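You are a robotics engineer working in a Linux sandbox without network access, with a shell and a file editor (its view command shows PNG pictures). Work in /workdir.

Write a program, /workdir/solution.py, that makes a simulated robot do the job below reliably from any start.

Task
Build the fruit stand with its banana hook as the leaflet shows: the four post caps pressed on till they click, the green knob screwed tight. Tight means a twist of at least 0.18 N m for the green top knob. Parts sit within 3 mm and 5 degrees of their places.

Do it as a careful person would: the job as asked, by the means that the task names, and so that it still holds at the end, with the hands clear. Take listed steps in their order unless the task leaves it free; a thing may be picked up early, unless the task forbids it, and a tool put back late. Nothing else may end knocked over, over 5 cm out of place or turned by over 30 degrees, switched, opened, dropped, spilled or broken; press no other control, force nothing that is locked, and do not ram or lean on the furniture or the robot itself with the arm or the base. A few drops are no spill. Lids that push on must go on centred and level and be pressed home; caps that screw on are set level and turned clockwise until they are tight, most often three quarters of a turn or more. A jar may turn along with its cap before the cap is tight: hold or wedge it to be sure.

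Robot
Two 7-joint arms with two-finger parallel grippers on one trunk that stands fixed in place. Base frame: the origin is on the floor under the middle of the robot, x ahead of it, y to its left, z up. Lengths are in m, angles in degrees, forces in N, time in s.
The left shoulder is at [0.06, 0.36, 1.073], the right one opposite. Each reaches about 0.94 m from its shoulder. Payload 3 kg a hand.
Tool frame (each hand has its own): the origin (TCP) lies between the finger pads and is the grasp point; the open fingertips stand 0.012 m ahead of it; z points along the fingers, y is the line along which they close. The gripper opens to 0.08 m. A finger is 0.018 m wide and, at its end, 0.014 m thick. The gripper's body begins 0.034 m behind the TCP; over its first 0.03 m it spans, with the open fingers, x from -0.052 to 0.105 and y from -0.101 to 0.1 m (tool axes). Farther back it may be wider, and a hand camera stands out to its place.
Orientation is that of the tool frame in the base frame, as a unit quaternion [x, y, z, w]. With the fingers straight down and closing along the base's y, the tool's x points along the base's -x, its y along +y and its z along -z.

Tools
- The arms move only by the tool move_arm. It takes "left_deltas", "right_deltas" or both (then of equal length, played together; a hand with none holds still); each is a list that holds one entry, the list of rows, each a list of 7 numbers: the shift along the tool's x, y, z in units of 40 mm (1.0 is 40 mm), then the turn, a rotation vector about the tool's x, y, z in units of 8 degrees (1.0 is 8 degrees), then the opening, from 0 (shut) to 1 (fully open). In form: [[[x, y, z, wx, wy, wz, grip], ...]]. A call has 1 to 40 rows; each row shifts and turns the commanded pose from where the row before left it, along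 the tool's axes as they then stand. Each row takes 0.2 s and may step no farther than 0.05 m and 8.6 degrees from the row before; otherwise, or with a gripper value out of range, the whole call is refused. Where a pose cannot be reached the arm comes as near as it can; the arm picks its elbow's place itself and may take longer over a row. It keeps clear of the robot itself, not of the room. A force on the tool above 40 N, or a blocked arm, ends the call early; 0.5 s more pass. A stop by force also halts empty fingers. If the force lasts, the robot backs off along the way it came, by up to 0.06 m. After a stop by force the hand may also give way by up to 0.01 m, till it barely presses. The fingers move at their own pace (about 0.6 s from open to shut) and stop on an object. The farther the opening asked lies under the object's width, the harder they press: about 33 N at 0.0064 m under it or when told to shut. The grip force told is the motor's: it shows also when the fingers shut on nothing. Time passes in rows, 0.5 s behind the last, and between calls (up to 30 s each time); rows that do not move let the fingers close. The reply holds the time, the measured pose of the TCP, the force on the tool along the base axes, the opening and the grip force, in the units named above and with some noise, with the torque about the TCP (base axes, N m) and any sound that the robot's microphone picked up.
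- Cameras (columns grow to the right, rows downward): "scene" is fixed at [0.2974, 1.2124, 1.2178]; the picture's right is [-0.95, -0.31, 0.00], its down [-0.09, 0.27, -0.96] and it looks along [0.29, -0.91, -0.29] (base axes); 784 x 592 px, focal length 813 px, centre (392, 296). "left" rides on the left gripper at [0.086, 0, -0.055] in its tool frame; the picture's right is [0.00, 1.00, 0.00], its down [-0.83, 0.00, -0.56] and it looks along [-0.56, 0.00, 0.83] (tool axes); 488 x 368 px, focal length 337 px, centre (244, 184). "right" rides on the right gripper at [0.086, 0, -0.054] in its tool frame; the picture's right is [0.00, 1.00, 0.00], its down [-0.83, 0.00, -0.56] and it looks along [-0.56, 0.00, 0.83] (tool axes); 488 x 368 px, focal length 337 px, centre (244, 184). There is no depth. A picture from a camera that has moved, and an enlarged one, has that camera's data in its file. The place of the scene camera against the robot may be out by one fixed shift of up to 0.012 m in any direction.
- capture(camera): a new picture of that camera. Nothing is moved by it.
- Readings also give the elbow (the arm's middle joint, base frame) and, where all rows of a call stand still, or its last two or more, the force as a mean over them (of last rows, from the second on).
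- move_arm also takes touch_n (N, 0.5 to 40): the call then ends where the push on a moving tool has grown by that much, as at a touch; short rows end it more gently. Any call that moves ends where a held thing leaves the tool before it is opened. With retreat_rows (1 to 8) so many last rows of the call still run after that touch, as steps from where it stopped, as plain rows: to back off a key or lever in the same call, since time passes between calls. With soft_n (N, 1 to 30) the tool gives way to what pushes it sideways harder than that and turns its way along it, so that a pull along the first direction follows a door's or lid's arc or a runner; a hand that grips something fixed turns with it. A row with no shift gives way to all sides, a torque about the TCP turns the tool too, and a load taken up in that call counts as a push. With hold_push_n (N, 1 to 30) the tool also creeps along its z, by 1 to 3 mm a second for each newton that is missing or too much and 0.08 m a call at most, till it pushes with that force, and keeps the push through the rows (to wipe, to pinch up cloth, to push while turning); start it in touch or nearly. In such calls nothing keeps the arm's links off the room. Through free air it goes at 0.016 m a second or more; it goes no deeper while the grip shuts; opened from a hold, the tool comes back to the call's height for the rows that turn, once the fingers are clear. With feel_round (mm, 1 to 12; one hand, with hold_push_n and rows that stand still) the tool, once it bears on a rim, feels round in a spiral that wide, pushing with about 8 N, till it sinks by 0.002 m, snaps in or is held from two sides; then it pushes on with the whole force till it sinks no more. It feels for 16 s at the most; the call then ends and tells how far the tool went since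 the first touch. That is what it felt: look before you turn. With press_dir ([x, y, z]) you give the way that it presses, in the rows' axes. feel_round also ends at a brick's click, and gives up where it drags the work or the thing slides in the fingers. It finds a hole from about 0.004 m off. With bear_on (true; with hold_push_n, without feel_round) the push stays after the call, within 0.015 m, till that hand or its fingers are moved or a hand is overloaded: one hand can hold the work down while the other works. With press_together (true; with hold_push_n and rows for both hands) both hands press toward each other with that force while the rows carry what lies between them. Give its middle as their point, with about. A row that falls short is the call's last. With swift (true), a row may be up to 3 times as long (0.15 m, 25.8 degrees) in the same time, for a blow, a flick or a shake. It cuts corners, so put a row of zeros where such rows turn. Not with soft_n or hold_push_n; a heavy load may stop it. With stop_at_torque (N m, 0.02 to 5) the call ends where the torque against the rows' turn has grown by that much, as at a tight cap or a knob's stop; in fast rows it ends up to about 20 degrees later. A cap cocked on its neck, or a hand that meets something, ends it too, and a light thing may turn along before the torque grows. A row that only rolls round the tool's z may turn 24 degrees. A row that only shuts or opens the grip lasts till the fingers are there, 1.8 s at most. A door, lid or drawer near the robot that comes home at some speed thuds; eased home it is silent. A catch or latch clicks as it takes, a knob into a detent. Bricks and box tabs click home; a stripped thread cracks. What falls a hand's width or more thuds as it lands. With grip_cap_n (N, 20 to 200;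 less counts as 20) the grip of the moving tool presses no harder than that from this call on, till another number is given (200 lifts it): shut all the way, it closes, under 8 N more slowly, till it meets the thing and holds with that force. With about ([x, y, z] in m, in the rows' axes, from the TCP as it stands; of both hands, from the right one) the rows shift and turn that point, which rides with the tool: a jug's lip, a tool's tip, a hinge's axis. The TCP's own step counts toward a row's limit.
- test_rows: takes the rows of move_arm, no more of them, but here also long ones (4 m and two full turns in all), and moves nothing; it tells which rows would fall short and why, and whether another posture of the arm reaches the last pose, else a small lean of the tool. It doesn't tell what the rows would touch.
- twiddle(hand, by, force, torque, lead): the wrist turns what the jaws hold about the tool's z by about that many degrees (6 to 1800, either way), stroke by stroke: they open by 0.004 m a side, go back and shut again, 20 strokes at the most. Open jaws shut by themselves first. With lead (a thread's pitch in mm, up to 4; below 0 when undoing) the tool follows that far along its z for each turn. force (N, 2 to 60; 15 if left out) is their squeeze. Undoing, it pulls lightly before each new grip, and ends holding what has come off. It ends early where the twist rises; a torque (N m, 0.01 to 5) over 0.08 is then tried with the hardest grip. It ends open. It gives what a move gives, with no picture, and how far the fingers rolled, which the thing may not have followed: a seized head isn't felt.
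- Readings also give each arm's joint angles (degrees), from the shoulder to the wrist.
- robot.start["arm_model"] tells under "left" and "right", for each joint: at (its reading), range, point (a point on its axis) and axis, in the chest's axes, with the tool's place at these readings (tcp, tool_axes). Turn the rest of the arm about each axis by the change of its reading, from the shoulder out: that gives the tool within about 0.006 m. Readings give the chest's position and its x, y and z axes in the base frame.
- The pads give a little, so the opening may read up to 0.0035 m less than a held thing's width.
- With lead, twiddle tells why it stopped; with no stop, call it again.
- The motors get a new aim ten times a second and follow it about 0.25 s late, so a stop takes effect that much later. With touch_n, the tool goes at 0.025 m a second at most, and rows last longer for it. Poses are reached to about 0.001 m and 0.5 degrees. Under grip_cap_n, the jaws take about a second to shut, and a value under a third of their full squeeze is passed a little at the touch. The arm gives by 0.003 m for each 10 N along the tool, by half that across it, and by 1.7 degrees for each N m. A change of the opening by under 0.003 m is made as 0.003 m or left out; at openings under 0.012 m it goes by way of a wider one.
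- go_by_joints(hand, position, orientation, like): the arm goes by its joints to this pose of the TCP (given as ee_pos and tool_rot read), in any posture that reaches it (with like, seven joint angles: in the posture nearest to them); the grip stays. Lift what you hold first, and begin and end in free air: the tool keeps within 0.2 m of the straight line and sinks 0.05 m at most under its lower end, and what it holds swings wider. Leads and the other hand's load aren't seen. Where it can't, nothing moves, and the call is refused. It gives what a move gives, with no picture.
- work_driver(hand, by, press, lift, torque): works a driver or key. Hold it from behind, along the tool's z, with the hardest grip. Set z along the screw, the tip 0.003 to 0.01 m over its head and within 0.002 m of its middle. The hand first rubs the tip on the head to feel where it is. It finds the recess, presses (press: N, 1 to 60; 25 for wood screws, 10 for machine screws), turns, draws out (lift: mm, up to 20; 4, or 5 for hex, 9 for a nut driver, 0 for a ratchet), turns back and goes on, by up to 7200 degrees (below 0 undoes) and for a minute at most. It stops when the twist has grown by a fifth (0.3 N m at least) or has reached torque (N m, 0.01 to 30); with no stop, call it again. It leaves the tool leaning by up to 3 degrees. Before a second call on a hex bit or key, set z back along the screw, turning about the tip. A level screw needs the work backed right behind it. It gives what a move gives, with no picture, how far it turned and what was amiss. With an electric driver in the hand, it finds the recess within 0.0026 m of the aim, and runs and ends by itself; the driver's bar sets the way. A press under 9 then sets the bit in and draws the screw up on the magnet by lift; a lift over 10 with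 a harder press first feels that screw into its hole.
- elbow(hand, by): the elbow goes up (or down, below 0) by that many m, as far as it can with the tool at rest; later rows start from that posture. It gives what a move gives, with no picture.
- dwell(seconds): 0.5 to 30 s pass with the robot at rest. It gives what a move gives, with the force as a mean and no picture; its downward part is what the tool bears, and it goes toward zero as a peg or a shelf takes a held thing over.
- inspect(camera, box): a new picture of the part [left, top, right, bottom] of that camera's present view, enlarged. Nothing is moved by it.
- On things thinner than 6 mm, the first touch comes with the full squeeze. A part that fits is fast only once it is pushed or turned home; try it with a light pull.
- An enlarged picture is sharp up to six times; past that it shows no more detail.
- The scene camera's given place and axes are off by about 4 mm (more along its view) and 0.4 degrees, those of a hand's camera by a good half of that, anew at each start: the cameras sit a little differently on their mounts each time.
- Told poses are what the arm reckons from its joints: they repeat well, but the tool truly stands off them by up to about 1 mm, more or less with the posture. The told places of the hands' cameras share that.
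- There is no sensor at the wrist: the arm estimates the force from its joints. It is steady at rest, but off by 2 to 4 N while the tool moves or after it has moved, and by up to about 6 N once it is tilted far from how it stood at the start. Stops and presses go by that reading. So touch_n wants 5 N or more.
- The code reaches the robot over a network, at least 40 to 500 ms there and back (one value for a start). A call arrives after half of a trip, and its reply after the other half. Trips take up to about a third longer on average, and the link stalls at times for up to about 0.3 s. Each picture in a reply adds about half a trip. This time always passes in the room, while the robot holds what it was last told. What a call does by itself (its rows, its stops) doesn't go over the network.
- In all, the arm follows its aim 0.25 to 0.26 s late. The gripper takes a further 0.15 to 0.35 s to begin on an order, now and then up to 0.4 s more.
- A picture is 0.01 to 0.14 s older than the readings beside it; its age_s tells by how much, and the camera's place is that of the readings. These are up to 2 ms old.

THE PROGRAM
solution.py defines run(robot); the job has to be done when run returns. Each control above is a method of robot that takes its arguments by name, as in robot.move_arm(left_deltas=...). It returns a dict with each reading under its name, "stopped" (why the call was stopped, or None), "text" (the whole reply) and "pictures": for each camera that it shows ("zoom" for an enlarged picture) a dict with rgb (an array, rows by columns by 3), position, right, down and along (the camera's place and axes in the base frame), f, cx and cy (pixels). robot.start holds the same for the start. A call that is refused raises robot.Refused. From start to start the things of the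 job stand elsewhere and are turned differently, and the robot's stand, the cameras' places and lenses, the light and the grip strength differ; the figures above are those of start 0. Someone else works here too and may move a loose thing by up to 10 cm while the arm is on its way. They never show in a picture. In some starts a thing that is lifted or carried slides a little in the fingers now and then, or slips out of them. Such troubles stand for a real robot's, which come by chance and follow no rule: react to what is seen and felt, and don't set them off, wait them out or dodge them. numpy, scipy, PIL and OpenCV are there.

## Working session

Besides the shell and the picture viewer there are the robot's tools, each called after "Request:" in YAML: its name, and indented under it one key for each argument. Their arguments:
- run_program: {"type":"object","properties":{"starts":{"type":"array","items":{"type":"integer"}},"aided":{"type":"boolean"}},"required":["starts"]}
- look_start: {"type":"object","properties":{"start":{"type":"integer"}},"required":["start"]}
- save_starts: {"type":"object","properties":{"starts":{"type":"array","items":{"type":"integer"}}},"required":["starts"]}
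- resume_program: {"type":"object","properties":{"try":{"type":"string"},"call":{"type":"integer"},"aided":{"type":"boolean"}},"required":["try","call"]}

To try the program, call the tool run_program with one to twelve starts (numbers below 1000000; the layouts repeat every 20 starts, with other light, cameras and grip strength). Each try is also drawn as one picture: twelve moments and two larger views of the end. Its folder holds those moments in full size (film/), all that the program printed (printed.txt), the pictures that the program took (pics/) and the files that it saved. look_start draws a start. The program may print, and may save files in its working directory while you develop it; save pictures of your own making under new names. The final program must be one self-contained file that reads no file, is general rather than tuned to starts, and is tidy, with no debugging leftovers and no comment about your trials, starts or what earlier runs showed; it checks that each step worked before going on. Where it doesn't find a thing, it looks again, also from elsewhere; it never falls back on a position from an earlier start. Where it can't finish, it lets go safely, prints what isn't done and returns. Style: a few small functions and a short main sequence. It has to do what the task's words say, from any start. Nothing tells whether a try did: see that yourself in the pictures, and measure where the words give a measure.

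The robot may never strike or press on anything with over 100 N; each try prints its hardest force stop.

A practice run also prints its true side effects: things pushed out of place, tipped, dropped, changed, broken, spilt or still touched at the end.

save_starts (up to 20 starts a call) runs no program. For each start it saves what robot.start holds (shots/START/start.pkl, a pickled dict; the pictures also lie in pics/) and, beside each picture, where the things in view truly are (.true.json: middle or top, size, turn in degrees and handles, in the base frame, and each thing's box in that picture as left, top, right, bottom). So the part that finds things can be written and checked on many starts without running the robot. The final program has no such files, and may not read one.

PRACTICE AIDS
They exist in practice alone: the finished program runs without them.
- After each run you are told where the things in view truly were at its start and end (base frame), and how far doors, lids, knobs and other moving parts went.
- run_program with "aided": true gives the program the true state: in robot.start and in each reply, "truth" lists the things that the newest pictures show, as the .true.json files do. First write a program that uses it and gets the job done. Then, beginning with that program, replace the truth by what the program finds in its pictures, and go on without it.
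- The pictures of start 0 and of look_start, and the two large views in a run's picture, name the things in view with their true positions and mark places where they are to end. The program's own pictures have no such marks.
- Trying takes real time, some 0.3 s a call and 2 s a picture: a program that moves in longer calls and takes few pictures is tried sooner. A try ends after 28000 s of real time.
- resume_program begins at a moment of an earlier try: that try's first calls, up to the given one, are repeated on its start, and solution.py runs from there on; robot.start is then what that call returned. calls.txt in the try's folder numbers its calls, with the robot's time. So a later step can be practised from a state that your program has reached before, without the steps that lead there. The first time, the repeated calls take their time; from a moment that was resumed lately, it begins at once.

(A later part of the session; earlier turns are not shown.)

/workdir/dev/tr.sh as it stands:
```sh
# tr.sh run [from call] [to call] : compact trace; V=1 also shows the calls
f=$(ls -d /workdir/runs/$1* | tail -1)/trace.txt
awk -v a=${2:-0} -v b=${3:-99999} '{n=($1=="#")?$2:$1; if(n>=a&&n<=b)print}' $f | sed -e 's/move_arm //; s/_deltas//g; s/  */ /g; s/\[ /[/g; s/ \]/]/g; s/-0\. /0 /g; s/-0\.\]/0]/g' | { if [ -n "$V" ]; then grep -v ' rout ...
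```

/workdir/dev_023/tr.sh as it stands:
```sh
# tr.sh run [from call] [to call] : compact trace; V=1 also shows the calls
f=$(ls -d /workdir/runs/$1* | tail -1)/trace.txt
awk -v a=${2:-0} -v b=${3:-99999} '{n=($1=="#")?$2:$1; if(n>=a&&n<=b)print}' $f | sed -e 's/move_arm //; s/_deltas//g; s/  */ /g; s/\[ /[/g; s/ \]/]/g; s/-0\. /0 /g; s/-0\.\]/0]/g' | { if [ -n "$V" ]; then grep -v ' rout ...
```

```bash
cd /workdir/dev; cat vis.py search.py
```

```text
# ---------------------------------------------------------------- seeing

def camera_pose(picture):
    T = pose(1000 * np.asarray(picture["position"]))
    T[:3, :3] = Rotation.from_matrix(np.transpose([picture[k] for k in ("right", "down", "along")])).as_matrix()
    return T


def chroma(rgb):
    log = np.log(cv2.GaussianBlur(np.asarray(rgb, np.float32), (0, 0), 1.0) + 4)
    return log[..., :2] - log[..., 1:], log.mean(2)


def white_of(picture):
    """The tint of the table top, which serves as white."""
    tint, light = chroma(picture["rgb"])
    pale = tint[..., 1] < 0.3
    return np.median(tint[pale & (light >= np.percentile(light[pale], 85))], 0)


class View:
    """A picture with its camera's pose; `blockers` are the robot's hands as they stood."""

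    def __init__(self, picture, T, white, blockers):
        self.image = cv2.GaussianBlur(np.asarray(picture["rgb"], np.float32), (0, 0), 0.7)
        self.f, self.centre = picture["f"], np.array([picture["cx"], picture["cy"]]) - 0.5
        self.T, self.white, self.blockers = T, white, blockers

    @property
    def eye(self):
        return self.T[:3, 3]

    def colours(self):
        red, yellow = np.moveaxis(chroma(self.image)[0] - self.white, 2, 0)
        wood = (red > 0.05) & (red + yellow > 0.3)
        return {"light": wood & (yellow > 1.45 * red), "dark": wood & (yellow <= 1.45 * red),
                "green": (red < -0.2) & (yellow > 0.2), "mat": (red < -0.1) & (yellow < 0.15)}

    def project(self, points):
        local = apply(inv(self.T), points)
        return self.centre + self.f * local[..., :2] / np.maximum(local[..., 2:], 1)

    def shows(self, points, things=()):
        """Which points lie in the picture with neither a hand nor one of the things before them."""
        uv = self.project(points)
        shown = np.all((uv > 3) & (uv < np.array(self.image.shape[1::-1]) - 4), 1)
        for thing in (*things, *self.blockers):
            back = inv(thing.T)
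            eye, local = apply(back, self.eye), apply(back, points)
            test = np.flatnonzero(shown)
            if gap(thing.shape.bounds[None], eye[None])[0] > 0:
                test = test[hidden(thing.shape.bounds[None], eye, local[test])]
            shown[test] = ~hidden(thing.shape.boxes, eye, local[test])
        return shown

    def edges(self, thing, others):
        """Points and tangents of the thing's edges that show in this view."""
        p, t, out = thing.shape.outline(apply(inv(thing.T), self.eye))
        p, t, out = apply(thing.T, p), t @ thing.T[:3, :3].T, out @ thing.T[:3, :3].T
        shown = self.shows(p + (0.2 + thing.shape.bevel / 2) * out + 1.5 * unit(self.eye - p), {thing, *others})
        return p[shown], t[shown]

    def measure(self, p, t, reach):
        """For each model edge: its normal, the offsets and strengths of picture edges near it, and mm a pixel."""
        uv = self.project(p)
        along = unit(self.project(p + 0.1 * t) - uv)
        across = along[:, ::-1] * (1, -1)
        normal = unit(np.cross(t, self.eye - p))
        rate = ((self.project(p + 0.1 * normal) - uv) * across).sum(1) / 0.1
        span = int(np.clip(reach * np.median(abs(rate)), 3, 50)) + 2
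        steps = np.arange(-span, span + 1)
        profile = 0
        for k in (-3, -1.5, 0, 1.5, 3):
            grid = (uv[:, None] + k * along[:, None] + steps[:, None] * across[:, None]).astype(np.float32)
            profile = profile + cv2.remap(self.image, grid, None, cv2.INTER_CUBIC, borderMode=cv2.BORDER_REPLICATE) / 5
        change = (profile[:, 2:] - profile[:, :-2]) / 2
        grey = change.mean(2, keepdims=True)
        slope = np.sqrt(grey[..., 0] ** 2 + 4 * ((change - grey) ** 2).mean(2))
        before, here, after = slope[:, :-2], slope[:, 1:-1], slope[:, 2:]
        peak = (here > before) & (here >= after)
        offset = steps[2:-2] + peak * 0.5 * (after - before) / np.maximum(2 * here - before - after, 1e-6)
        strength = peak * here ** 2 / (here ** 2 + (0.025 * (25 + profile[:, 2:-2].mean(2))) ** 2)
        best = np.argsort(-strength, 1)[:, :5]
        offset, strength = np.take_along_axis(offset, best, 1), np.take_along_axis(strength, best, 1)
        return normal, offset / rate[:, None], strength, 1 / abs(rate)


def freedom(members, shift, turn, frame=None):
    """An unknown rigid motion of some things or views, with its spread along and about the axes of a frame.

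    Without a frame, each member moves in its own."""
    sigma = np.maximum(np.hstack([np.broadcast_to(shift, 3), np.broadcast_to(turn, 3)]), 1e-3)
    return {m: m.T if frame is None else frame for m in members}, sigma


class Match(NamedTuple):
    thing: Thing
    share: float = 0.0   # of its edges that match, in the direction of edges that matches least
    gain: float = 0.0    # edge points that match, less those that do not


def fit(views, things, freedoms, others=(), reach=4.0):
    """Move things and views within their freedoms till the things' edges lie on those in the pictures."""
    home = {m: m.T for frames, _ in freedoms for m in frames}
    sigma = np.hstack([s for _, s in freedoms])
    x = np.zeros(len(sigma))
    for widths in (reach * np.array([0.6, 0.45, 0.3, 0.2]), reach * np.array([0.15, 0.1, 0, 0])):
        rows = []
        for view, (index, thing) in itertools.product(views, enumerate(things)):
            p, t = view.edges(thing, [*things, *others])
            if not len(p):
                continue
            normal, offset, strength, pixel = view.measure(p, t, max(2.5 * widths[0], 1.5))
            J = np.zeros((len(p), len(freedoms), 6))
            for k, (frames, _) in enumerate(freedoms):
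                for member, sign in ((thing, 1), (view, -1)):
                    if member in frames:
                        n = normal @ frames[member][:3, :3]
                        J[:, k] += sign * np.hstack([n, np.radians(np.cross(apply(inv(frames[member]), p), n))])
            J = J.reshape(len(p), -1)
            group = 3 * index + abs(t @ thing.T[:3, :3]).argmax(1) * (len(thing.shape.blocks) > 0)
            rows.append((J, offset + (J @ x)[:, None], strength, pixel, group))
        if not rows:
            return [Match(thing) for thing in things]
        J, offset, strength, pixel, group = map(np.concatenate, zip(*rows))
        for width in np.repeat(widths, 3):
            tolerance = np.hypot(width, 0.15 + 0.5 * pixel)
            miss = offset - (J @ x)[:, None]
            weight = strength * np.exp(-0.5 * (miss / tolerance[:, None]) ** 2)
            total = weight.sum(1)
            trust = 0.25 / (total + 0.15) / tolerance ** 2
            H = (J.T * trust * total) @ J + np.diag(sigma ** -2)
            x = x + np.linalg.solve(H, J.T @ (trust * (weight * miss).sum(1)) - x / sigma ** 2)
        for member, T in home.items():
            for (frames, _), step in zip(freedoms, x.reshape(-1, 6)):
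                if member in frames:
                    T = frames[member] @ pose(step[:3], turn=step[3:]) @ inv(frames[member]) @ T
            member.T = T
    seen = np.bincount(group, minlength=3 * len(things)).reshape(-1, 3)
    matched = np.bincount(group, weight.max(1) > 0.2, 3 * len(things)).reshape(-1, 3)
    overall = matched.sum(1) / (seen.sum(1) + 3)
    return list(map(Match, things, ((matched + 3 * overall[:, None]) / (seen + 3)).min(1), (2 * matched - seen).sum(1)))


CELL = 2.0
GRID = np.stack(np.meshgrid(np.arange(500, 980, CELL), np.arange(-560, 560, CELL)), -1)


def occupancy(views, colour, heights, known):
    """A map of the bench: how surely the views show that colour at all these heights."""
    votes, count = 0, 0
    for view in views:
        filled, open_to_view = True, True
        for z in heights:
            points = np.dstack([GRID, np.full(GRID.shape[:2], z)])
            uv = view.project(points).astype(np.float32)
            filled = filled & (cv2.remap(view.colours[colour].astype(np.uint8), uv, None, cv2.INTER_NEAREST) > 0)
            coarse = points[2::4, 2::4]
            shown = view.shows(coarse.reshape(-1, 3), known).reshape(coarse.shape[:2])
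            open_to_view = open_to_view & shown.repeat(4, 0).repeat(4, 1)
        votes, count = votes + (filled & open_to_view), count + open_to_view
    return (votes / (count + 0.2)).astype(np.float32) ** 2


def proposals(views, kind, floor, known):
    """Poses at which a patch of the kind's colour has the size of its footprint, best first."""
    footprint = np.ptp(kind.body, axis=0)[:2] - 4 * (kind.turns == ROUND)
    chart = occupancy(views, kind.colour, floor + np.linspace(kind.band[0] + 1, kind.band[1] - 1, 3), known)
    chart[GRID[..., 0] < TABLE_EDGE - 30] = 0
    length, width = np.round(footprint / CELL).astype(int) - 1 | 1
    size, middle = int(np.hypot(*chart.shape)), (np.array(chart.shape[::-1]) - 1) / 2
    best, best_yaw = np.zeros_like(chart), np.zeros_like(chart)
    for yaw in range(0, 180 if kind.turns != ROUND else 1, 3):
        A = cv2.getRotationMatrix2D(tuple(middle), yaw, 1) + np.array([[0, 0, size / 2 - middle[0]], [0, 0, size / 2 - middle[1]]])
        turned = cv2.warpAffine(chart, A, (size, size))
        sides, ends = cv2.blur(turned, (length, 3)), cv2.blur(turned, (3, width))
        around = [np.roll(band, way * (extent // 2 + 4), axis)
                  for band, extent, axis in ((sides, width, 0), (ends, length, 1)) for way in (1, -1)]
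        score = cv2.blur(turned, (length, width)) - 0.5 * np.max(around, 0) - 0.5 * np.mean(around, 0)
        score = cv2.warpAffine(score, A, chart.shape[::-1], flags=cv2.WARP_INVERSE_MAP | cv2.INTER_LINEAR)
        best_yaw[score > best] = yaw
        best = np.maximum(best, score)
    while best.max() > 0.1:
        cell = np.unravel_index(best.argmax(), best.shape)
        T = pose((*GRID[cell], floor), best_yaw[cell])
        local = (GRID - GRID[cell]) @ T[:2, :2]
        best[np.all(abs(local) < footprint / 2 + 8, 2)] = 0
        yield T @ pose(-kind.body.mean(0) * (1, 1, 0))


def cells(points):
    """Row and column in the map of the bench for each point."""
    index = np.clip(np.round((points[..., :2] - GRID[0, 0]) / CELL).astype(int), 0, np.array(GRID.shape[1::-1]) - 1)
    return index[..., 1], index[..., 0]


def floor_map(views):
    """The height of the bare bench: the table with the mats on it."""
    mats = cv2.morphologyEx((occupancy(views, "mat", [MAT], []) > 0.3).astype(np.uint8), cv2.MORPH_CLOSE, np.ones((21, 21)))
    floor = np.full(mats.shape, TABLE, np.float32)
    for outline in cv2.findContours(mats, cv2.RETR_EXTERNAL, cv2.CHAIN_APPROX_SIMPLE)[0]:
        if cv2.contourArea(outline) > (100 / CELL) ** 2:
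            cv2.fillConvexPoly(floor, np.round(cv2.boxPoints(cv2.minAreaRect(outline))).astype(np.int32), MAT)
    return floor * (GRID[..., 0] > TABLE_EDGE)


def refit(views, kind, T, known, spread=1.5, tilt=0.0):
    """How a thing of this kind fits the views, near this pose; it may rise and tilt only if `tilt` is given."""
    thing, views = Thing(kind.shape, T, kind), [copy.copy(view) for view in views]
    spin = 0 if kind.turns == ROUND and abs(T[2, 2]) > 0.99 else 6
    for reach in (10,) * bool(tilt) + (6, 3):
        own = freedom([thing], (6, 6, tilt), (tilt, tilt, spin), pose(thing.middle))
        match, = fit(views, [thing], [own, *(freedom([view], spread, 0.15) for view in views)], known, reach)
    return match


def find(views, kind, count, known, floor):
    """Up to `count` things of this kind that stand upright on the floor, clear of the known things."""
    found, middle = [], pose(kind.body.mean(0))
    turns = {BASE: QUARTERS, HOOK_ARM: (0, 180), MAST: (0, 30, 60)}.get(kind, (0,))
    for T in itertools.islice(proposals(views, kind, TABLE if kind is BASE else MAT, known), count + 3):
        T[2, 3] = floor[cells(T[:3, 3])]
        tries = (refit(views, kind, T @ middle @ pose(yaw=turn) @ inv(middle), known + found) for turn in turns)
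        thing, share, _ = max(tries, key=lambda match: match.share)
        dbg('   find', kind.name, thing.T[:3, 3], yaw_of(thing.T).round(1), round(share, 2), round(clearance(thing, known + found), 1)) if share < 0.6 else 0
        if share > 0.5 and T[2, 3] >= TABLE and clearance(thing, known + found) > -2.5:
            found.append(thing)
        if len(found) == count:
            break
    return found


# ---------------------------------------------------------------- looking for a part that lies anyhow

WAYS = 12


def paint(canvas, points, value):
    cv2.fillConvexPoly(canvas, cv2.convexHull(np.round(points).astype(np.int32)), float(value))


def blocks_of(things):
    return [apply(thing.T, corners_of(block)) for thing in things for block in thing.shape.boxes]


def relief(floor, things):
    """The height of the bench with these things on it."""
    chart = floor.copy()
    for corners in sorted(blocks_of(things), key=lambda points: points[:, 2].max()):
        paint(chart, np.transpose(cells(corners)[::-1]), corners[:, 2].max())
    return cv2.erode(chart, np.ones((3, 3)))


def way_of(view, p, t):
    """The pixels of these edge points, and which of the ways in the picture their tangents take."""
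    uv = view.project(p)
    step = view.project(p + t) - uv
    return uv, np.round(np.arctan2(step[..., 1], step[..., 0]) * WAYS / np.pi).astype(int) % WAYS


def clues(view, colour, known):
    """Maps of what the known things do not explain in a view: the colour, and edges that run each way."""
    covered = np.zeros(view.image.shape[:2], np.float32)
    for corners in blocks_of([*known, *view.blockers]):
        if apply(inv(view.T), corners)[:, 2].min() > 40:
            paint(covered, view.project(corners), 1)
    tint = np.where(view.colours[colour], 1 - 0.4 * covered, 0.3 * covered).astype(np.float32)
    gradient = [cv2.Sobel(view.image, -1, *order) / 8 / (25 + view.image.mean(2, keepdims=True)) for order in ((1, 0), (0, 1))]
    uv, way = way_of(view, *map(np.vstack, zip(*(view.edges(thing, known) for thing in known))))
    edges = []
    for k in range(WAYS):
        c, s = np.cos(k * np.pi / WAYS), np.sin(k * np.pi / WAYS)
        streak = cv2.line(np.zeros((9, 9), np.float32), *np.round(4 + 4 * np.array([(c, s), (-c, -s)])).astype(int), 1)
        across, along = (norm(cv2.filter2D(a * gradient[0] + b * gradient[1], -1, streak / streak.sum()), axis=2) for a, b in ((-s, c), (c, s)))
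        slope = np.maximum(across - 2 * along, 0)
        explained = np.zeros_like(covered)
        explained[tuple(np.round(uv[(way - k + 1) % WAYS <= 2]).astype(int).T[::-1])] = 1
        explained = cv2.dilate(cv2.dilate(explained, streak.astype(np.uint8)), np.ones((5, 5)))
        edges.append(slope ** 2 / (slope ** 2 + 0.03 ** 2) * (1 - 0.8 * explained))
    return tint, edges


def sample(chart, uv, *layer):
    """The values of a map at these pixels, and which of them lie inside it."""
    u, v = np.moveaxis(np.round(uv).astype(int), -1, 0)
    inside = (u >= 0) & (v >= 0) & (u < chart.shape[-1]) & (v < chart.shape[-2])
    return chart[(*layer, v * inside, u * inside)] * inside, inside


def batched(method):
    """Rate a long list of poses piece by piece, to spare memory."""
    return lambda self, R, middles, *more: np.concatenate(
        [method(self, R[k:k + 6000], middles[k:k + 6000], *more) for k in range(0, len(R), 6000)])


class Scorer:
    """Rates many poses of a part at once, each given by a rotation matrix and the place of the part's middle."""

    def __init__(self, views, kind, near, known, heights):
        rng = np.random.default_rng(0)
        self.views, self.near, self.heights = views, near, heights
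        self.points = rng.permutation(kind.shape.filling)[:50] - kind.body.mean(0)
        self.edges = rng.permutation(kind.shape.edges)[:60] - np.outer((1, 0, 0, 0), kind.body.mean(0))
        self.tints, self.slopes = zip(*(clues(view, kind.colour, known) for view in views))

    @batched
    def over_rest(self, R, middles):
        world = self.points @ R.transpose(0, 2, 1) + middles[:, None]
        return (world[..., 2] - self.heights[cells(world)]).min(1)

    @batched
    def coloured(self, R, middles, scale):
        world = scale * self.points[:16] @ R.transpose(0, 2, 1) + middles[:, None]
        hits, count = sum(np.sum(sample(tint, view.project(world)), 2) for view, tint in zip(self.views, self.tints))
        return hits / (count + 4) * (middles[:, 2] > TABLE) * (middles[:, 0] < GRID[0, -1, 0])

    def colour(self, R, middles):
        """How much of it has the part's colour, less with distance; a round part has to stand out from what is by it."""
        share = self.coloured(R, middles, 0.8) - (0 if len(self.edges) else 0.6 * self.coloured(R, middles, 1.8))
        return np.maximum(share, 0) / (1 + (norm((middles - self.near)[:, :2], axis=1) / 350) ** 2)

    @batched
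    def outline(self, R, middles, blur):
        p, t, a, b = self.edges.transpose(1, 0, 2)
        hits, count = 0, 20
        for view, slopes in zip(self.views, self.slopes):
            wide = np.array([cv2.GaussianBlur(cv2.dilate(slope, np.ones((blur, blur))), (0, 0), blur / 3) for slope in slopes])
            ray = (view.eye - middles)[:, None] @ R - p
            facing = ((ray * a).sum(2) > 0) | ((ray * b).sum(2) > 0)
            strength, inside = sample(wide, *way_of(view, p @ R.transpose(0, 2, 1) + middles[:, None], t @ R.transpose(0, 2, 1)))
            hits, count = hits + (strength * facing).sum(1), count + (inside & facing).sum(1)
        return hits / count


def candidates(scorer, kind, spread, tries=200000):
    """Likely poses of a part that lies somewhere about this place: many are tried, and the best ones varied."""
    rng, size = np.random.default_rng(int(scorer.near[0] + spread[0])), np.ptp(kind.body, axis=0)
    angles = rng.normal(0, 18, (tries, 3)) * (rng.random((tries, 3)) < 0.4) + rng.uniform(0, 360, (tries, 1)) * (0, 0, 1)
    R = Rotation.from_euler("xyz", angles, degrees=True).as_matrix() @ rng.choice([S[:3, :3].T for S, _ in kind.sides], tries)
    middles = scorer.near + rng.normal(0, 1, (tries, 3)) * np.exp(rng.uniform(*np.log(spread), (tries, 1)))
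    middles[:, 2] -= scorer.over_rest(R, middles)
    best = np.argsort(-scorer.colour(R, middles) * rng.uniform(0.7, 1, tries))[:30000]
    R, middles = R[best], middles[best]
    for blur in (9, 7, 5, 5, 3, 3):
        score = scorer.colour(R, middles) * (0.1 + scorer.outline(R, middles, blur))
        order = np.argsort(-score / (1 + (scorer.over_rest(R, middles) / 15) ** 2))
        patch = np.round(np.hstack([middles / 20, np.hstack([3 * abs(R[:, 2]), 2 * abs(R[:, 0])]) * (kind.turns != ROUND)]))
        best = order[np.sort(np.unique(patch[order], axis=0, return_index=True)[1])[:15 * blur]].repeat(60)
        change = rng.normal(0, blur / 2, (len(best), 6)) * (rng.random((len(best), 6)) < 0.5)
        change[::60] = 0
        middles = middles[best] + (R[best] @ (change[:, :3] * (0.7 + size / 100))[..., None])[..., 0]
        R = R[best] @ Rotation.from_rotvec(change[:, 3:] * 2 / (size.sum() - size)).as_matrix()
    return [np.block([[R[k], middles[k, :, None]], [0, 0, 0, 1]]) @ pose(-kind.body.mean(0)) for k in range(0, len(R), 60)[:10]]


def headroom(thing, heights):
    """How far a thing stands over this map of heights."""
    points = apply(thing.T, thing.shape.filling if thing.kind else thing.shape.points)
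    return (points[:, 2] - heights[cells(points)]).min()


def rested(thing, heights):
    """The thing let down onto this map of heights."""
    return Thing(thing.shape, up(-headroom(thing, heights)) @ thing.T, thing.kind)


def upper_side(thing):
    """The pose of the frame of the thing's side that faces up."""
    return max((thing.T @ S for S, _ in thing.kind.sides), key=lambda F: F[2, 2])


def search(views, kind, near, known, floor):
    """The best match for a part that lies anyhow, somewhere about this place."""
    views, heights = sorted(views, key=lambda view: norm(view.eye - near))[:4], relief(floor, known)
    scorer = Scorer(views, kind, near, known, heights)

    def merit(match):
        thing = match.thing
        likely = 1 + 0.03 * thing.T[2, 2] + 0.1 * (upper_side(thing)[2, 2] > 0.99999)
        colour, = scorer.colour(thing.T[None, :3, :3], thing.middle[None])
        return (max(match.gain, 0) + match.share) * colour * likely / (1 + (headroom(thing, heights) / 12) ** 2)

    matches = []
    for spread in ((5, 200), (30, 90), (60, 150), (40, 120)):
        matches += [refit(views, kind, T, known, 0.5, 4) for T in candidates(scorer, kind, spread)]
        rough = max(matches, key=merit)
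        dbg('  round', spread, rough.thing.middle, round(rough.share, 2), round(merit(rough)))
        if rough.share > 0.55:
            break
    side = upper_side(rough.thing)
    sides = [level(side) @ pose(yaw=yaw) for yaw in ROUND[:6]] if kind.turns == ROUND else [level(side)]
    flat = [rested(Thing(kind.shape, F @ inv(S), kind), heights).T for F in sides for S, _ in kind.sides]
    tilted = [side @ inv(S) for S, _ in kind.sides] + flat * (kind is KNOB)
    tries = [refit(views, kind, T, known, 0.5, tilt) for poses, tilt in ((flat, 0), (tilted, 4)) for T in poses]
    for m in sorted([rough, *tries], key=merit)[:-4:-1]: dbg('  cand', round(merit(m)), round(m.gain), round(m.share, 2), m.thing.middle, m.thing.T[:3, 0], m.thing.T[:3, 2], round(headroom(m.thing, heights), 1))
    best = max([rough, *tries], key=merit)
    if kind.turns == ROUND:
        best.thing.T = best.thing.T @ pose(yaw=np.degrees(np.arctan2(best.thing.T[2, 1], best.thing.T[2, 0])))
    return best
```

```bash
cd /workdir; grep -h -E "screw_on touch|# [0-9]+ twiddle" runs/02[345]_*/trace.txt | cut -c1-170 | head -90; ls runs | tail -20
```

```text
# 604 screw_on touch 6.55 stopped in row 15 (right hand): the force on the tool changed by as much as was asked; the commanded pose now lies on the row's line, as far alo
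# 605 twiddle 3.45 970.0 6 None None
# 606 twiddle 1.15 900.0 6 None None
# 607 twiddle 0.65 297.0 4 the twist at the wrist rose to the torque asked for None
# 575 screw_on touch 6.52 stopped in row 15 (right hand): the force on the tool changed by as much as was asked; the commanded pose now lies on the row's line, as far alo
# 576 twiddle 2.8 980.0 6 None None
# 577 twiddle 1.11 900.0 6 None None
# 578 twiddle 0.4 287.0 4 the twist at the wrist rose to the torque asked for None
# 580 screw_on touch 6.38 stopped in row 15 (right hand): the force on the tool changed by as much as was asked; the commanded pose now lies on the row's line, as far alo
# 581 twiddle 4.57 980.0 6 None None
# 582 twiddle 2.27 900.0 6 None None
# 583 twiddle 1.18 302.0 4 the twist at the wrist rose to the torque asked for None
# 654 screw_on touch 6.46 stopped in row 15 (right hand): the force on the tool changed by as much as was asked; the commanded pose now lies on the row's line, as far alo
# 655 twiddle 4.95 980.0 6 None None
# 656 twiddle 3.45 900.0 6 None None
# 657 twiddle 2.87 286.0 4 the twist at the wrist rose to the torque asked for None
# 724 screw_on touch 6.52 stopped in row 11 (right hand): the force on the tool changed by as much as was asked; the commanded pose now lies on the row's line, as far alo
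# 725 twiddle 3.51 970.0 6 None None
# 726 twiddle 2.11 910.0 6 None None
# 727 twiddle 2.44 287.0 4 the twist at the wrist rose to the torque asked for None
# 615 screw_on touch 6.47 stopped in row 15 (right hand): the force on the tool changed by as much as was asked; the commanded pose now lies on the row's line, as far alo
# 616 twiddle 3.65 980.0 6 None None
# 617 twiddle 2.45 900.0 6 None None
# 618 twiddle 2.09 286.0 4 the twist at the wrist rose to the torque asked for None
# 582 screw_on touch 6.96 stopped in row 15 (right hand): the force on the tool changed by as much as was asked; the commanded pose now lies on the row's line, as far alo
# 583 twiddle 4.25 980.0 6 None None
# 584 twiddle 2.05 900.0 6 None None
# 585 twiddle 1.44 287.0 4 the twist at the wrist rose to the torque asked for None
# 679 screw_on touch 6.52 stopped in row 15 (right hand): the force on the tool changed by as much as was asked; the commanded pose now lies on the row's line, as far alo
# 680 twiddle 4.81 980.0 6 None None
# 681 twiddle 3.11 900.0 6 None None
# 682 twiddle 2.81 286.0 4 the twist at the wrist rose to the torque asked for None
# 688 screw_on touch 6.41 stopped in row 14 (right hand): the force on the tool changed by as much as was asked; the commanded pose now lies on the row's line, as far alo
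# 689 twiddle 3.53 970.0 6 None None
# 690 twiddle 2.33 910.0 6 None None
# 691 twiddle 2.61 287.0 4 the twist at the wrist rose to the torque asked for None
# 654 screw_on touch 6.31 stopped in row 15 (right hand): the force on the tool changed by as much as was asked; the commanded pose now lies on the row's line, as far alo
# 655 twiddle 4.02 980.0 6 None None
# 656 twiddle 2.21 900.0 6 None None
# 657 twiddle 2.01 286.0 4 the twist at the wrist rose to the torque asked for None
# 642 screw_on touch 6.81 stopped in row 15 (right hand): the force on the tool changed by as much as was asked; the commanded pose now lies on the row's line, as far alo
# 643 twiddle 3.99 980.0 6 None None
# 644 twiddle 2.29 900.0 6 None None
# 645 twiddle 1.92 287.0 4 the twist at the wrist rose to the torque asked for None
# 781 screw_on touch 6.46 stopped in row 10 (right hand): the force on the tool changed by as much as was asked; the commanded pose now lies on the row's line, as far alo
# 782 twiddle 4.44 970.0 6 None None
# 783 twiddle 2.55 900.0 6 None None
# 784 twiddle 2.09 296.0 4 the twist at the wrist rose to the torque asked for None
# 431 screw_on touch 6.6 stopped in row 15 (right hand): the force on the tool changed by as much as was asked; the commanded pose now lies on the row's line, as far alon
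# 432 twiddle 5.3 970.0 6 None None
# 433 twiddle 5.29 900.0 6 None None
# 434 twiddle 4.49 312.0 4 the twist at the wrist rose to the torque asked for None
# 435 twiddle 4.39 2.0 2 the twist at the wrist rose to the torque asked for None
# 436 twiddle 4.59 2.0 2 the twist at the wrist rose to the torque asked for None
# 437 twiddle 4.49 2.0 2 the twist at the wrist rose to the torque asked for None
# 620 screw_on touch 6.42 stopped in row 15 (right hand): the force on the tool changed by as much as was asked; the commanded pose now lies on the row's line, as far alo
# 621 twiddle 3.92 970.0 6 None None
# 622 twiddle 2.91 900.0 6 None None
# 623 twiddle 1.6 312.0 4 the twist at the wrist rose to the torque asked for None
023_start126
023_start127
023_start128
023_start129
024_start100
024_start101
024_start103
024_start104
024_start105
024_start106
024_start122
024_start129
025_start107
025_start108
025_start109
025_start110
025_start111
025_start113
025_start114
025_start117
```

```bash
cd /workdir; cat dev/k.sh; sh dev/k.sh 025_start111 | cut -c1-220 | tail -30; echo; sh dev/k.sh 025_start113 | cut -c1-220 | tail -30
```

```text
# k.sh RUN [from to]: key events of recovery
W=${W:-175} sh /workdir/dev/tr.sh "$@" | sed -e 's/np.float64//g; s/\(\.[0-9][0-9]\)[0-9]*/\1/g' | grep -E 'STEP|SETBACK|DROP|search|lost|plan|hand_over|  seen|put_down|drag|FAILED|SKIPPED|placed|left the'
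# 57 TEST DROP long board [716.28 65.46 895.88]
# 59 SETBACK the left arm stopped on its way: test drop
# 85 lost long board [715.9 65.23 896.64] 0.27 True
# 85 search long board near [716. 65. 897.] -> [717.31 41.81 819.43] [0. -0.9 -0.44] [-0.02 -0.44 0.9] 0.8
# 94 search close long board near [717. 42. 819.] -> [715.82 42.87 820.14] [0.01 -0.9 -0.44] [-0.01 -0.44 0.9] 0.89
# 94 plan long board left [715.94 50.31 804.85] hold [-36. 0. 26.] [0. 0. -1.] cant 0.0 head -90.0 cost 7.8
# 103 put_down long board left [692. 472. 740.] [1. 0. 0.] [0. 0. 1.] 9.5
# 111 plan long board left [692. 472. 740.] hold [-37. 0. 36.88] [-0.26 0. -0.97] cant 0.0 head 0.0 cost 27.5
# 146 placed long board [0.67 0.08 0.41] [0.1 0.32 -0.05]
# 146 === STEP 13 long board wall 268
# 148 plan long board left [791.25 324.98 748.] hold [37. 0 31.88] [0.26 0 -0.97] cant 0.0 head -90.0 cost 17.6
# 173 placed long board [0.31 -0.47 0.07] [0.01 0.17 0.02]
# 173 === STEP 16 cap wall 296
# 175 plan cap right [689.7 -333.99 748.] hold [0. 0. 14.] [0. 0. -1.] cant 0.0 head 60.0 cost 12.4
# 188 TEST DROP cap [706.73 111.54 901.5]
# 190 SETBACK the right arm stopped on its way: test drop
# 216 lost cap [706.73 111.45 901.6] 0.31 True
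# 216 search cap near [707. 111. 902.] -> [708.04 111.13 839.47] [0.78 0.63 0.05] [-0.04 -0.03 1.] 0.91
# 225 search close cap near [708. 111. 839.] -> [709. 109.81 840.23] [-0.66 0.39 0.64] [0.55 -0.32 0.77] 0.75
# 225 lost slat [669.43 324.88 755.] 0.2 False
# 225 search slat near [669. 325. 755.] -> [654.81 297.85 755.] [0 1. 0.] [0 0 1.] 0.62
# 234 search close slat near [655. 298. 755.] -> [654.51 297.79 755.] [0 1. 0.] [0 0 1.] 0.83
# 234 plan cap left [703.23 113.2 832.14] hold [2.11 0 15.03] [-0.42 0. -0.91] cant 0.0 head -30.0 cost 43.3
# 243 SETBACK there is no room to put the cap down
# 256 SETBACK there is no room to put the cap down
# 267 SETBACK there is no room to put the cap down
# 278 SETBACK there is no room to put the cap down
# 289 SETBACK there is no room to put the cap down
# 289 SKIPPED a step went wrong six times
# 289 FAILED a step went wrong six times

# 442 search hook arm near [738. -265. 934.] -> [738.61 -266.45 758.] [-1. -0.04 0.] [0. 0. 1.] 0.82
# 451 search close hook arm near [739. -266. 758.] -> [738.88 -265.64 758.2] [-1. -0.04 0.] [0. 0. 1.] 0.73
# 453 plan hook arm right [780.8 -263.8 748.07] hold [35. 0. 16.88] [-0.26 0. -0.97] cant 0.0 head 183.0 cost 15.5
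# 478 placed hook arm [-0.34 -0.09 1.27] [-0.07 3.38 0.05]
# 478 === STEP 22 knob wall 773
# 478 plan knob right [634.48 -369.1 748.] hold [0. 0. 20.] [0. 0. -1.] cant 0.0 head 60.0 cost 7.8
# 488 TEST DROP knob [720.99 -66.76 1050.4]
# 490 SETBACK the right arm stopped on its way: test drop
# 516 lost knob [720.88 -67.18 1050.3] 0.0 True
# 516 search knob near [721. -67. 1050.] -> [826.01 -50.77 753.13] [-0.33 -0.18 0.93] [0.82 0.44 0.37] 0.92
# 525 search close knob near [826. -51. 753.] -> [824.28 -50.21 749.63] [-0.27 -0.15 0.95] [0.84 0.46 0.3] 0.89
# 525 SETBACK the knob can't be got at
# 551 lost knob [824.28 -50.21 749.63] 0.86 True
# 551 search knob near [824. -50. 750.] -> [825.65 -50.13 752.64] [-0.32 -0.16 0.93] [0.83 0.43 0.36] 0.9
# 560 search close knob near [826. -50. 753.] -> [824.14 -49.92 748.84] [-0.27 -0.14 0.95] [0.84 0.45 0.3] 0.9
# 560 SETBACK the knob can't be got at
# 585 lost knob [824.14 -49.92 748.84] 0.83 True
# 585 search knob near [824. -50. 749.] -> [825.79 -50.59 753.25] [-0.34 -0.18 0.92] [0.81 0.44 0.39] 0.9
# 594 search close knob near [826. -51. 753.] -> [824.57 -50.16 747.92] [-0.28 -0.15 0.95] [0.84 0.44 0.31] 0.93
# 594 SETBACK the knob can't be got at
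# 619 lost knob [824.57 -50.16 747.92] 0.85 True
# 619 search knob near [825. -50. 748.] -> [825.71 -50.3 753.15] [-0.34 -0.18 0.92] [0.81 0.43 0.39] 0.93
# 628 search close knob near [826. -50. 753.] -> [824.07 -50.1 748.61] [-0.3 -0.16 0.94] [0.83 0.45 0.34] 0.87
# 628 SETBACK the knob can't be got at
# 653 lost knob [824.07 -50.1 748.61] 0.84 True
# 653 search knob near [824. -50. 749.] -> [825.09 -50.83 753.68] [-0.33 -0.18 0.93] [0.82 0.43 0.38] 0.9
# 662 search close knob near [825. -51. 754.] -> [823.78 -50.02 748.62] [-0.27 -0.15 0.95] [0.84 0.45 0.31] 0.92
# 662 SETBACK the knob can't be got at
# 662 SKIPPED a step went wrong six times
# 664 === STEP 23 wall 1198
```

```bash
cd /workdir; cat > /tmp/e.py <<'EOF'
import re,glob,ast
rows=[]
for f in sorted(glob.glob('/workdir/runs/02[345]_*/trace.txt')):
    last=None
    for l in open(f):
        m=re.match(r'(\d+) (\w+) right .*?\} (\[.*?\]) F (\[.*?\]) w \S+ E (\[.*?\]) J (\[.*?\])(.*)',l)
        if not m: continue
        p,F,E,J=(ast.literal_eval(m.group(k)) for k in (3,4,5,6))
        rest=m.group(7).strip()
        if E[1]<-0.455 or 'blocked' in rest or ('above 40' in rest) :
            print(f.split('/')[-2][:3]+f.split('/')[-2][-4:],m.group(1),m.group(2)[:4],[round(1000*v) for v in p],'F',[round(v) for v in F],'E',[round(1000*v) for v in E],'J',[round(v) for v in J],rest[:70])
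EOF
python3 /tmp/e.py > /tmp/e.txt; wc -l /tmp/e.txt; grep -E "stopped" /tmp/e.txt | head -40; echo; grep -v stopped /tmp/e.txt | awk 'NR%6==0' | head -30
```

```text
40 /tmp/e.txt
024t106 190 move [663, -50, 968] F [0, -1, -1] E [329, -506, 1186] J [-44, 65, 76, 109, -30, 36, -148] stopped in row 8 (right hand): the arm was blocked (forearm on somethi
025t108 470 move [842, -398, 1088] F [0, -2, 0] E [350, -449, 1194] J [-25, 56, 31, 42, 15, 84, -107] stopped in row 24 (right hand): the arm was blocked; the commanded pos
025t109 347 move [758, -468, 871] F [0, -3, 1] E [326, -471, 1227] J [-28, 48, 20, 79, 5, 63, -112] stopped in row 23 (right hand): the arm was blocked; the commanded pos
025t109 386 move [758, -468, 872] F [-2, -1, 0] E [333, -443, 1232] J [-19, 46, 8, 79, 16, 64, -117] stopped in row 24 (right hand): the arm was blocked (hand on something
025t109 390 move [758, -468, 894] F [-1, -2, -1] E [327, -442, 1242] J [-20, 44, 8, 79, 16, 66, -117] stopped in row 2 (right hand): the arm was blocked; the commanded pose
025t110 440 move [752, -330, 892] F [3, 2, 0] E [321, -490, 1220] J [-40, 54, 56, 89, -49, 64, -132] stopped in row 1 (right hand): the arm was blocked (forearm on somethi
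025t110 477 move [719, -380, 888] F [0, -2, 0] E [292, -474, 1273] J [-39, 41, 43, 100, -34, 52, -142] stopped in row 1 (right hand): the arm was blocked (forearm on somethi
025t110 513 move [719, -379, 888] F [1, 1, -1] E [291, -483, 1268] J [-41, 42, 46, 100, -38, 54, -140] stopped in row 1 (right hand): the arm was blocked (forearm on somethi
025t110 550 move [719, -381, 888] F [0, -1, 0] E [292, -483, 1268] J [-41, 42, 46, 100, -37, 54, -140] stopped in row 1 (right hand): the arm was blocked (forearm on somethi
025t114 442 move [607, -475, 848] F [0, -1, 2] E [246, -434, 1331] J [-26, 23, 10, 124, -147, 9, -33] stopped in row 14 (right hand): the arm was blocked (forearm on someth
025t114 444 move [607, -474, 855] F [0, 0, 2] E [243, -431, 1334] J [-25, 22, 9, 124, -146, 8, -34] stopped in row 2 (right hand): the arm was blocked; the commanded pose
025t114 481 move [708, -475, 861] F [0, 1, 0] E [287, -478, 1275] J [-37, 39, 30, 101, -26, 47, -155] stopped in row 1 (right hand): the arm was blocked (forearm on somethi
025t114 516 move [706, -476, 862] F [-1, 1, -1] E [286, -478, 1277] J [-37, 38, 30, 102, -25, 47, -137] stopped in row 13 (right hand): the arm was blocked (forearm on someth
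025t114 554 move [705, -477, 861] F [-1, 2, 0] E [287, -472, 1279] J [-35, 37, 28, 102, -23, 46, -156] stopped in row 1 (right hand): the arm was blocked (forearm on somethi

024t104 168 move [781, -405, 1065] F [-2, -1, 0] E [304, -460, 1266] J [-36, 44, 52, 70, -34, 81, -77] 
024t106 432 move [781, -403, 1060] F [-1, -1, 0] E [304, -456, 1268] J [-35, 43, 49, 71, -31, 80, -79] hardest press of base, trunk or arm so far: 35 N stops so far: 1
025t109 382 move [776, -423, 870] F [-1, -1, 2] E [329, -460, 1229] J [-29, 49, 32, 83, -28, 57, -150] stops so far: 3, the hardest at 45 N
025t114 547 move [707, -477, 860] F [0, 0, -1] E [290, -460, 1282] J [-31, 36, 23, 102, -19, 45, -69] stops so far: 4
```

```bash
cd /workdir; grep -E "^(34[4-8]|38[2-7]) |^# (34[0-9]|38[0-7]) " runs/025_start109/trace.txt | cut -c1-330; echo; grep -E "^(46[7-9]|47[01]) |^# (46[0-9]|470) " runs/025_start108/trace.txt | cut -c1-330; echo;  grep -E "^(43[6-9]|440) |^# (43[5-9]|440) " runs/025_start110/trace.txt | cut -c1-330
```

```text
# 342 route right [ 776.02 -422.75  869.77] 160 room 30.0 1
344 move_arm right {'right_deltas': 2} [0.7762, -0.4223, 0.8695] F [0.2, -0.9, 0.7] w 0.08 E [0.3298, -0.4511, 1.233] J [-26.4, 47.4, 27.9, 83.5, -24.9, 55.5, -152.0]  stops so far: 1, the hardest at 45 N
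# 345   round (5, 200) [ 775.14 -422.51  759.07] 0.95 593
# 345   cand 593 634 0.95 [ 775.14 -422.51  759.07] [ 0.94 -0.33 -0.02] [-0.33 -0.94 -0.08] -0.9
# 345   cand 593 634 0.95 [ 775.13 -422.53  759.07] [-0.94  0.33  0.02] [-0.33 -0.94 -0.08] -0.9
# 345   cand 593 634 0.95 [ 775.13 -422.53  759.07] [ 0.94 -0.33 -0.02] [-0.33 -0.94 -0.08] -0.9
# 345 search close mast near [ 776. -423.  758.] -> [ 775.14 -422.51  759.07] [ 0.94 -0.33 -0.02] [-0.33 -0.94 -0.08] 0.95
# 345 survey [621.97   0.61 740.  ] missing []
# 345 plan mast right [ 811.45 -319.04  767.8 ] hold [  0.     5.53 172.11] [-0.   -0.91 -0.42] cant 0.0 head 70.0 cost 75.6
346 elbow right {'hand': 'right', 'by': 0.15} [0.7765, -0.4225, 0.8701] F [-0.6, 0.0, 1.3] w 0.08 E [0.331, -0.4382, 1.2379] J [-22.6, 46.0, 22.8, 83.6, -20.2, 54.5, -154.5]  right hand out of reach, approached as far as the arm can: row 1 stops so far: 1, the hardest at 45 N
# 346 route right [ 748.89 -500.29  854.44] 70 room 30.0 1
347 move_arm right {'right_deltas': 30} [0.7579, -0.4681, 0.8711] F [-0.2, -2.7, 0.7] w 0.08 E [0.326, -0.4711, 1.227] J [-28.3, 48.0, 20.4, 79.3, 5.2, 62.9, -112.5] stopped in row 23 (right hand): the arm was blocked; the commanded pose is now the measured one the right wrist leant on something, up to 33 N stops so far: 2, the 
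# 347    lag [-29.49   2.12  15.63] [-10.73   8.65 -23.7 ]
# 347 SETBACK the right arm stopped on its way: stopped in row 23 (right hand): the arm was blocked; the commanded pose is now the measured one
348 elbow right {'hand': 'right', 'by': 0.15} [0.7579, -0.4689, 0.8706] F [-0.3, -1.4, 1.1] w 0.08 E [0.3328, -0.4419, 1.2321] J [-18.7, 46.4, 7.2, 78.9, 16.1, 64.2, -118.1]  right hand out of reach, approached as far as the arm can: row 1 the right wrist leant on something, up to 10 N stops so far: 2, the hardest at 45 N
# 348 route right [ 628.88 -300.16 1058.57] 86 room 30.0 1
# 349    lag [ 213.   -139.22  113.51] [-4.71 -0.62 -9.65]
# 349 SETBACK the right arm stopped on its way: stopped in row 2 (right hand): the force on the tool passed its limit at 40 N (the readings are from after the stop); the commanded pose is now the measured one
# 381 route right [ 776.21 -422.55  869.95] 160 room 30.0 1
382 move_arm right {'right_deltas': 14} [0.7762, -0.4226, 0.87] F [-0.6, -0.6, 1.8] w 0.08 E [0.3291, -0.4601, 1.2291] J [-29.0, 48.6, 31.7, 83.0, -28.2, 56.8, -150.5]  stops so far: 3, the hardest at 45 N
383 move_arm right {'right_deltas': 2} [0.7763, -0.4225, 0.8698] F [-0.9, -0.5, 1.8] w 0.08 E [0.3291, -0.4601, 1.2291] J [-29.0, 48.6, 31.7, 82.9, -28.2, 56.7, -150.4]  stops so far: 3, the hardest at 45 N
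# 384   round (5, 200) [ 775.02 -422.39  759.16] 0.95 593
# 384   cand 593 635 0.95 [ 775.06 -422.29  759.08] [ 0.94 -0.33 -0.03] [-0.33 -0.94 -0.08] -0.9
# 384   cand 593 634 0.95 [ 775.02 -422.39  759.16] [ 0.94 -0.33 -0.03] [-0.33 -0.94 -0.08] -0.8
# 384   cand 592 633 0.92 [ 775.06 -422.29  759.08] [ 0.    0.08 -1.  ] [-0.33 -0.94 -0.08] -0.9
# 384 search close mast near [ 776. -423.  758.] -> [ 775.06 -422.29  759.08] [ 0.94 -0.33 -0.03] [-0.33 -0.94 -0.08] 0.95
# 384 survey [621.99   0.74 740.  ] missing []
# 384 plan mast right [ 811.37 -318.83  767.85] hold [  0.     5.53 172.11] [-0.   -0.91 -0.42] cant 0.0 head 70.0 cost 75.6
385 elbow right {'hand': 'right', 'by': 0.15} [0.7764, -0.4224, 0.8704] F [-1.2, -0.1, 1.1] w 0.08 E [0.3328, -0.4129, 1.2439] J [-14.4, 44.1, 12.1, 83.9, -10.4, 53.3, -159.5]  right hand out of reach, approached as far as the arm can: row 1 stops so far: 3, the hardest at 45 N
# 385 route right [ 748.91 -500.12  854.41] 70 room 30.0 1
386 move_arm right {'right_deltas': 30} [0.7584, -0.4681, 0.8723] F [-2.3, -1.0, -0.3] w 0.08 E [0.333, -0.443, 1.232] J [-19.3, 46.4, 8.0, 78.7, 15.7, 64.4, -117.3] stopped in row 24 (right hand): the arm was blocked (hand on something outside); the commanded pose is now the measured one the right wrist leant on something, up t
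# 386    lag [-29.93   1.63  14.85] [-10.57   8.48 -23.17]
# 386 SETBACK the right arm stopped on its way: stopped in row 24 (right hand): the arm was blocked (hand on something outside); the commanded pose is now the measured one
387 elbow right {'hand': 'right', 'by': 0.15} [0.7586, -0.4682, 0.8722] F [-2.2, -1.0, -0.2] w 0.08 E [0.333, -0.4431, 1.2309] J [-19.3, 46.5, 8.0, 78.6, 15.6, 64.4, -117.3]  right hand out of reach, approached as far as the arm can: row 1 the right wrist leant on something, up to 8 N stops so far: 4, the hardest at 45 N
# 387 route right [ 628.88 -300.16 1058.57] 86 room 30.0 1

# 460 lost mast [ 844.87 -382.11  955.4 ] 0.34 True
# 460   round (5, 200) [ 845.24 -382.58  892.61] 0.8 210
# 460   cand 217 224 0.78 [ 845.07 -382.61  893.  ] [-1.    0.08  0.  ] [0. 0. 1.] -0.0
# 460   cand 215 222 0.76 [ 845.06 -382.63  893.  ] [ 0.08  1.   -0.  ] [-0.  0.  1.] -0.0
# 460   cand 211 229 0.74 [ 845.25 -382.52  892.51] [-0.08 -1.    0.  ] [-0. -0. -1.] -0.5
# 460 search mast near [ 845. -382.  955.] -> [ 845.07 -382.61  893.  ] [-1.    0.08  0.  ] [0. 0. 1.] 0.78
# 460 route right [ 845.07 -382.61 1033.  ] -20 room 30.0 1
# 463 route right [ 845.07 -382.61 1033.  ] 70 room 30.0 1
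# 466 route right [ 845.07 -382.61 1033.  ] 160 room 30.0 1
467 move_arm right {'right_deltas': 16} [0.8456, -0.3822, 1.0333] F [0.8, 2.4, -0.9] w 0.0799 E [0.3649, -0.386, 1.1881] J [-10.7, 55.7, 22.1, 40.6, -18.3, 85.0, -156.6] 
468 move_arm right {'right_deltas': 2} [0.8443, -0.3833, 1.0333] F [1.1, 0.6, 1.9] w 0.0799 E [0.3629, -0.3872, 1.1909] J [-11.0, 55.2, 22.1, 41.7, -18.3, 84.5, -156.3] 
# 469   round (5, 200) [ 844.67 -382.92  893.47] 0.5 424
# 469   round (30, 90) [ 844.67 -382.89  893.37] 0.52 433
# 469   round (60, 150) [ 844.67 -382.89  893.37] 0.52 433
# 469   round (40, 120) [ 844.67 -382.89  893.37] 0.52 433
# 469   cand 433 447 0.52 [ 844.67 -382.89  893.37] [-0.08 -1.    0.  ] [ 0. -0. -1.] 0.4
# 469   cand 415 428 0.44 [ 844.37 -382.65  893.  ] [-0.08 -1.    0.  ] [ 0. -0. -1.] 0.0
# 469   cand 408 432 0.46 [ 844.37 -382.65  893.  ] [ 1.   -0.08  0.  ] [ 0. -0. -1.] 0.0
# 469 search close mast near [ 845. -383.  893.] -> [ 844.67 -382.89  893.37] [-0.08 -1.    0.  ] [ 0. -0. -1.] 0.52
# 469 survey [621.31  -0.25 740.  ] missing []
# 469 plan mast right [ 844.54 -382.71 1003.37] hold [1.41 0.   8.59] [-0.71  0.    0.71] cant 0.0 head 86.0 cost 143.6
# 469 route right [ 842.25 -412.29 1083.12] 88 room 30.0 1
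470 move_arm right {'right_deltas': 25} [0.842, -0.3982, 1.088] F [-0.3, -1.6, 0.1] w 0.0799 E [0.35, -0.449, 1.194] J [-25.2, 55.5, 31.0, 42.5, 14.7, 84.4, -107.3] stopped in row 24 (right hand): the arm was blocked; the commanded pose is now the measured one the right wrist leant on something, up to 36 N stops so far: 1 stoppe
# 470    lag [-13.45   0.89   6.39] [ -1.24   5.26 -11.58]
# 470 SETBACK the right arm stopped on its way: stopped in row 24 (right hand): the arm was blocked; the commanded pose is now the measured one
471 elbow right {'hand': 'right', 'by': 0.15} [0.8418, -0.3981, 1.088] F [0.3, -1.2, 0.2] w 0.0799 E [0.3491, -0.4498, 1.1951] J [-25.3, 55.2, 31.1, 43.0, 14.8, 84.2, -107.4]  right hand out of reach, approached as far as the arm can: row 1 the right wrist leant on something, up to 11 N stops so far: 1

# 436 route right [ 752.7  -330.49  891.48] 160 room 30.0 1
437 move_arm right {'right_deltas': 14} [0.7526, -0.3307, 0.8914] F [0.7, 0.9, -0.6] w 0.08 E [0.315, -0.3669, 1.277] J [-3.9, 36.9, 7.6, 92.6, -5.8, 50.6, -154.2] 
438 move_arm right {'right_deltas': 2} [0.7527, -0.3306, 0.8913] F [0.8, 0.6, -0.5] w 0.08 E [0.315, -0.3669, 1.277] J [-3.9, 36.9, 7.5, 92.6, -5.8, 50.6, -154.0] 
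# 439   round (5, 200) [ 752.65 -328.82  752.76] 0.89 9
# 439   cand 10 179 0.9 [ 752.34 -328.86  753.53] [ 0.75 -0.66  0.01] [-0.06 -0.05  1.  ] -22.0
# 439   cand 9 180 0.88 [ 752.59 -328.71  752.82] [-0.94 -0.32  0.09] [ 0.11 -0.04  0.99] -23.0
# 439   cand 9 181 0.9 [ 752.56 -328.9   752.94] [0.19 0.98 0.07] [-0.06 -0.06  1.  ] -22.6
# 439 search close knob near [ 753. -330.  765.] -> [ 752.34 -328.86  753.53] [0.76 0.65 0.08] [-0.06 -0.05  1.  ] 0.9
# 439 survey [621.4    1.36 740.  ] missing []
# 439 plan mast right [ 826.65 -376.6   796.66] hold [ -0.    -2.41 195.41] [ 0.    0.71 -0.71] cant 0.0 head 183.0 cost 55.4
# 439 route right [ 601.31 -388.31  848.43] 183 room 30.0 1
440 move_arm right {'right_deltas': 13} [0.7516, -0.3296, 0.8916] F [2.7, 1.8, -0.1] w 0.08 E [0.321, -0.4901, 1.2199] J [-40.1, 54.3, 56.4, 89.4, -49.1, 64.0, -131.8] stopped in row 1 (right hand): the arm was blocked (forearm on something outside); the commanded pose is now the measured one the right forearm leant on something
# 440    lag [ 88.02 -50.8  125.33] [-11.59 -54.18  20.94]
# 440 SETBACK the right arm stopped on its way: stopped in row 1 (right hand): the arm was blocked (forearm on something outside); the commanded pose is now the measured one
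```

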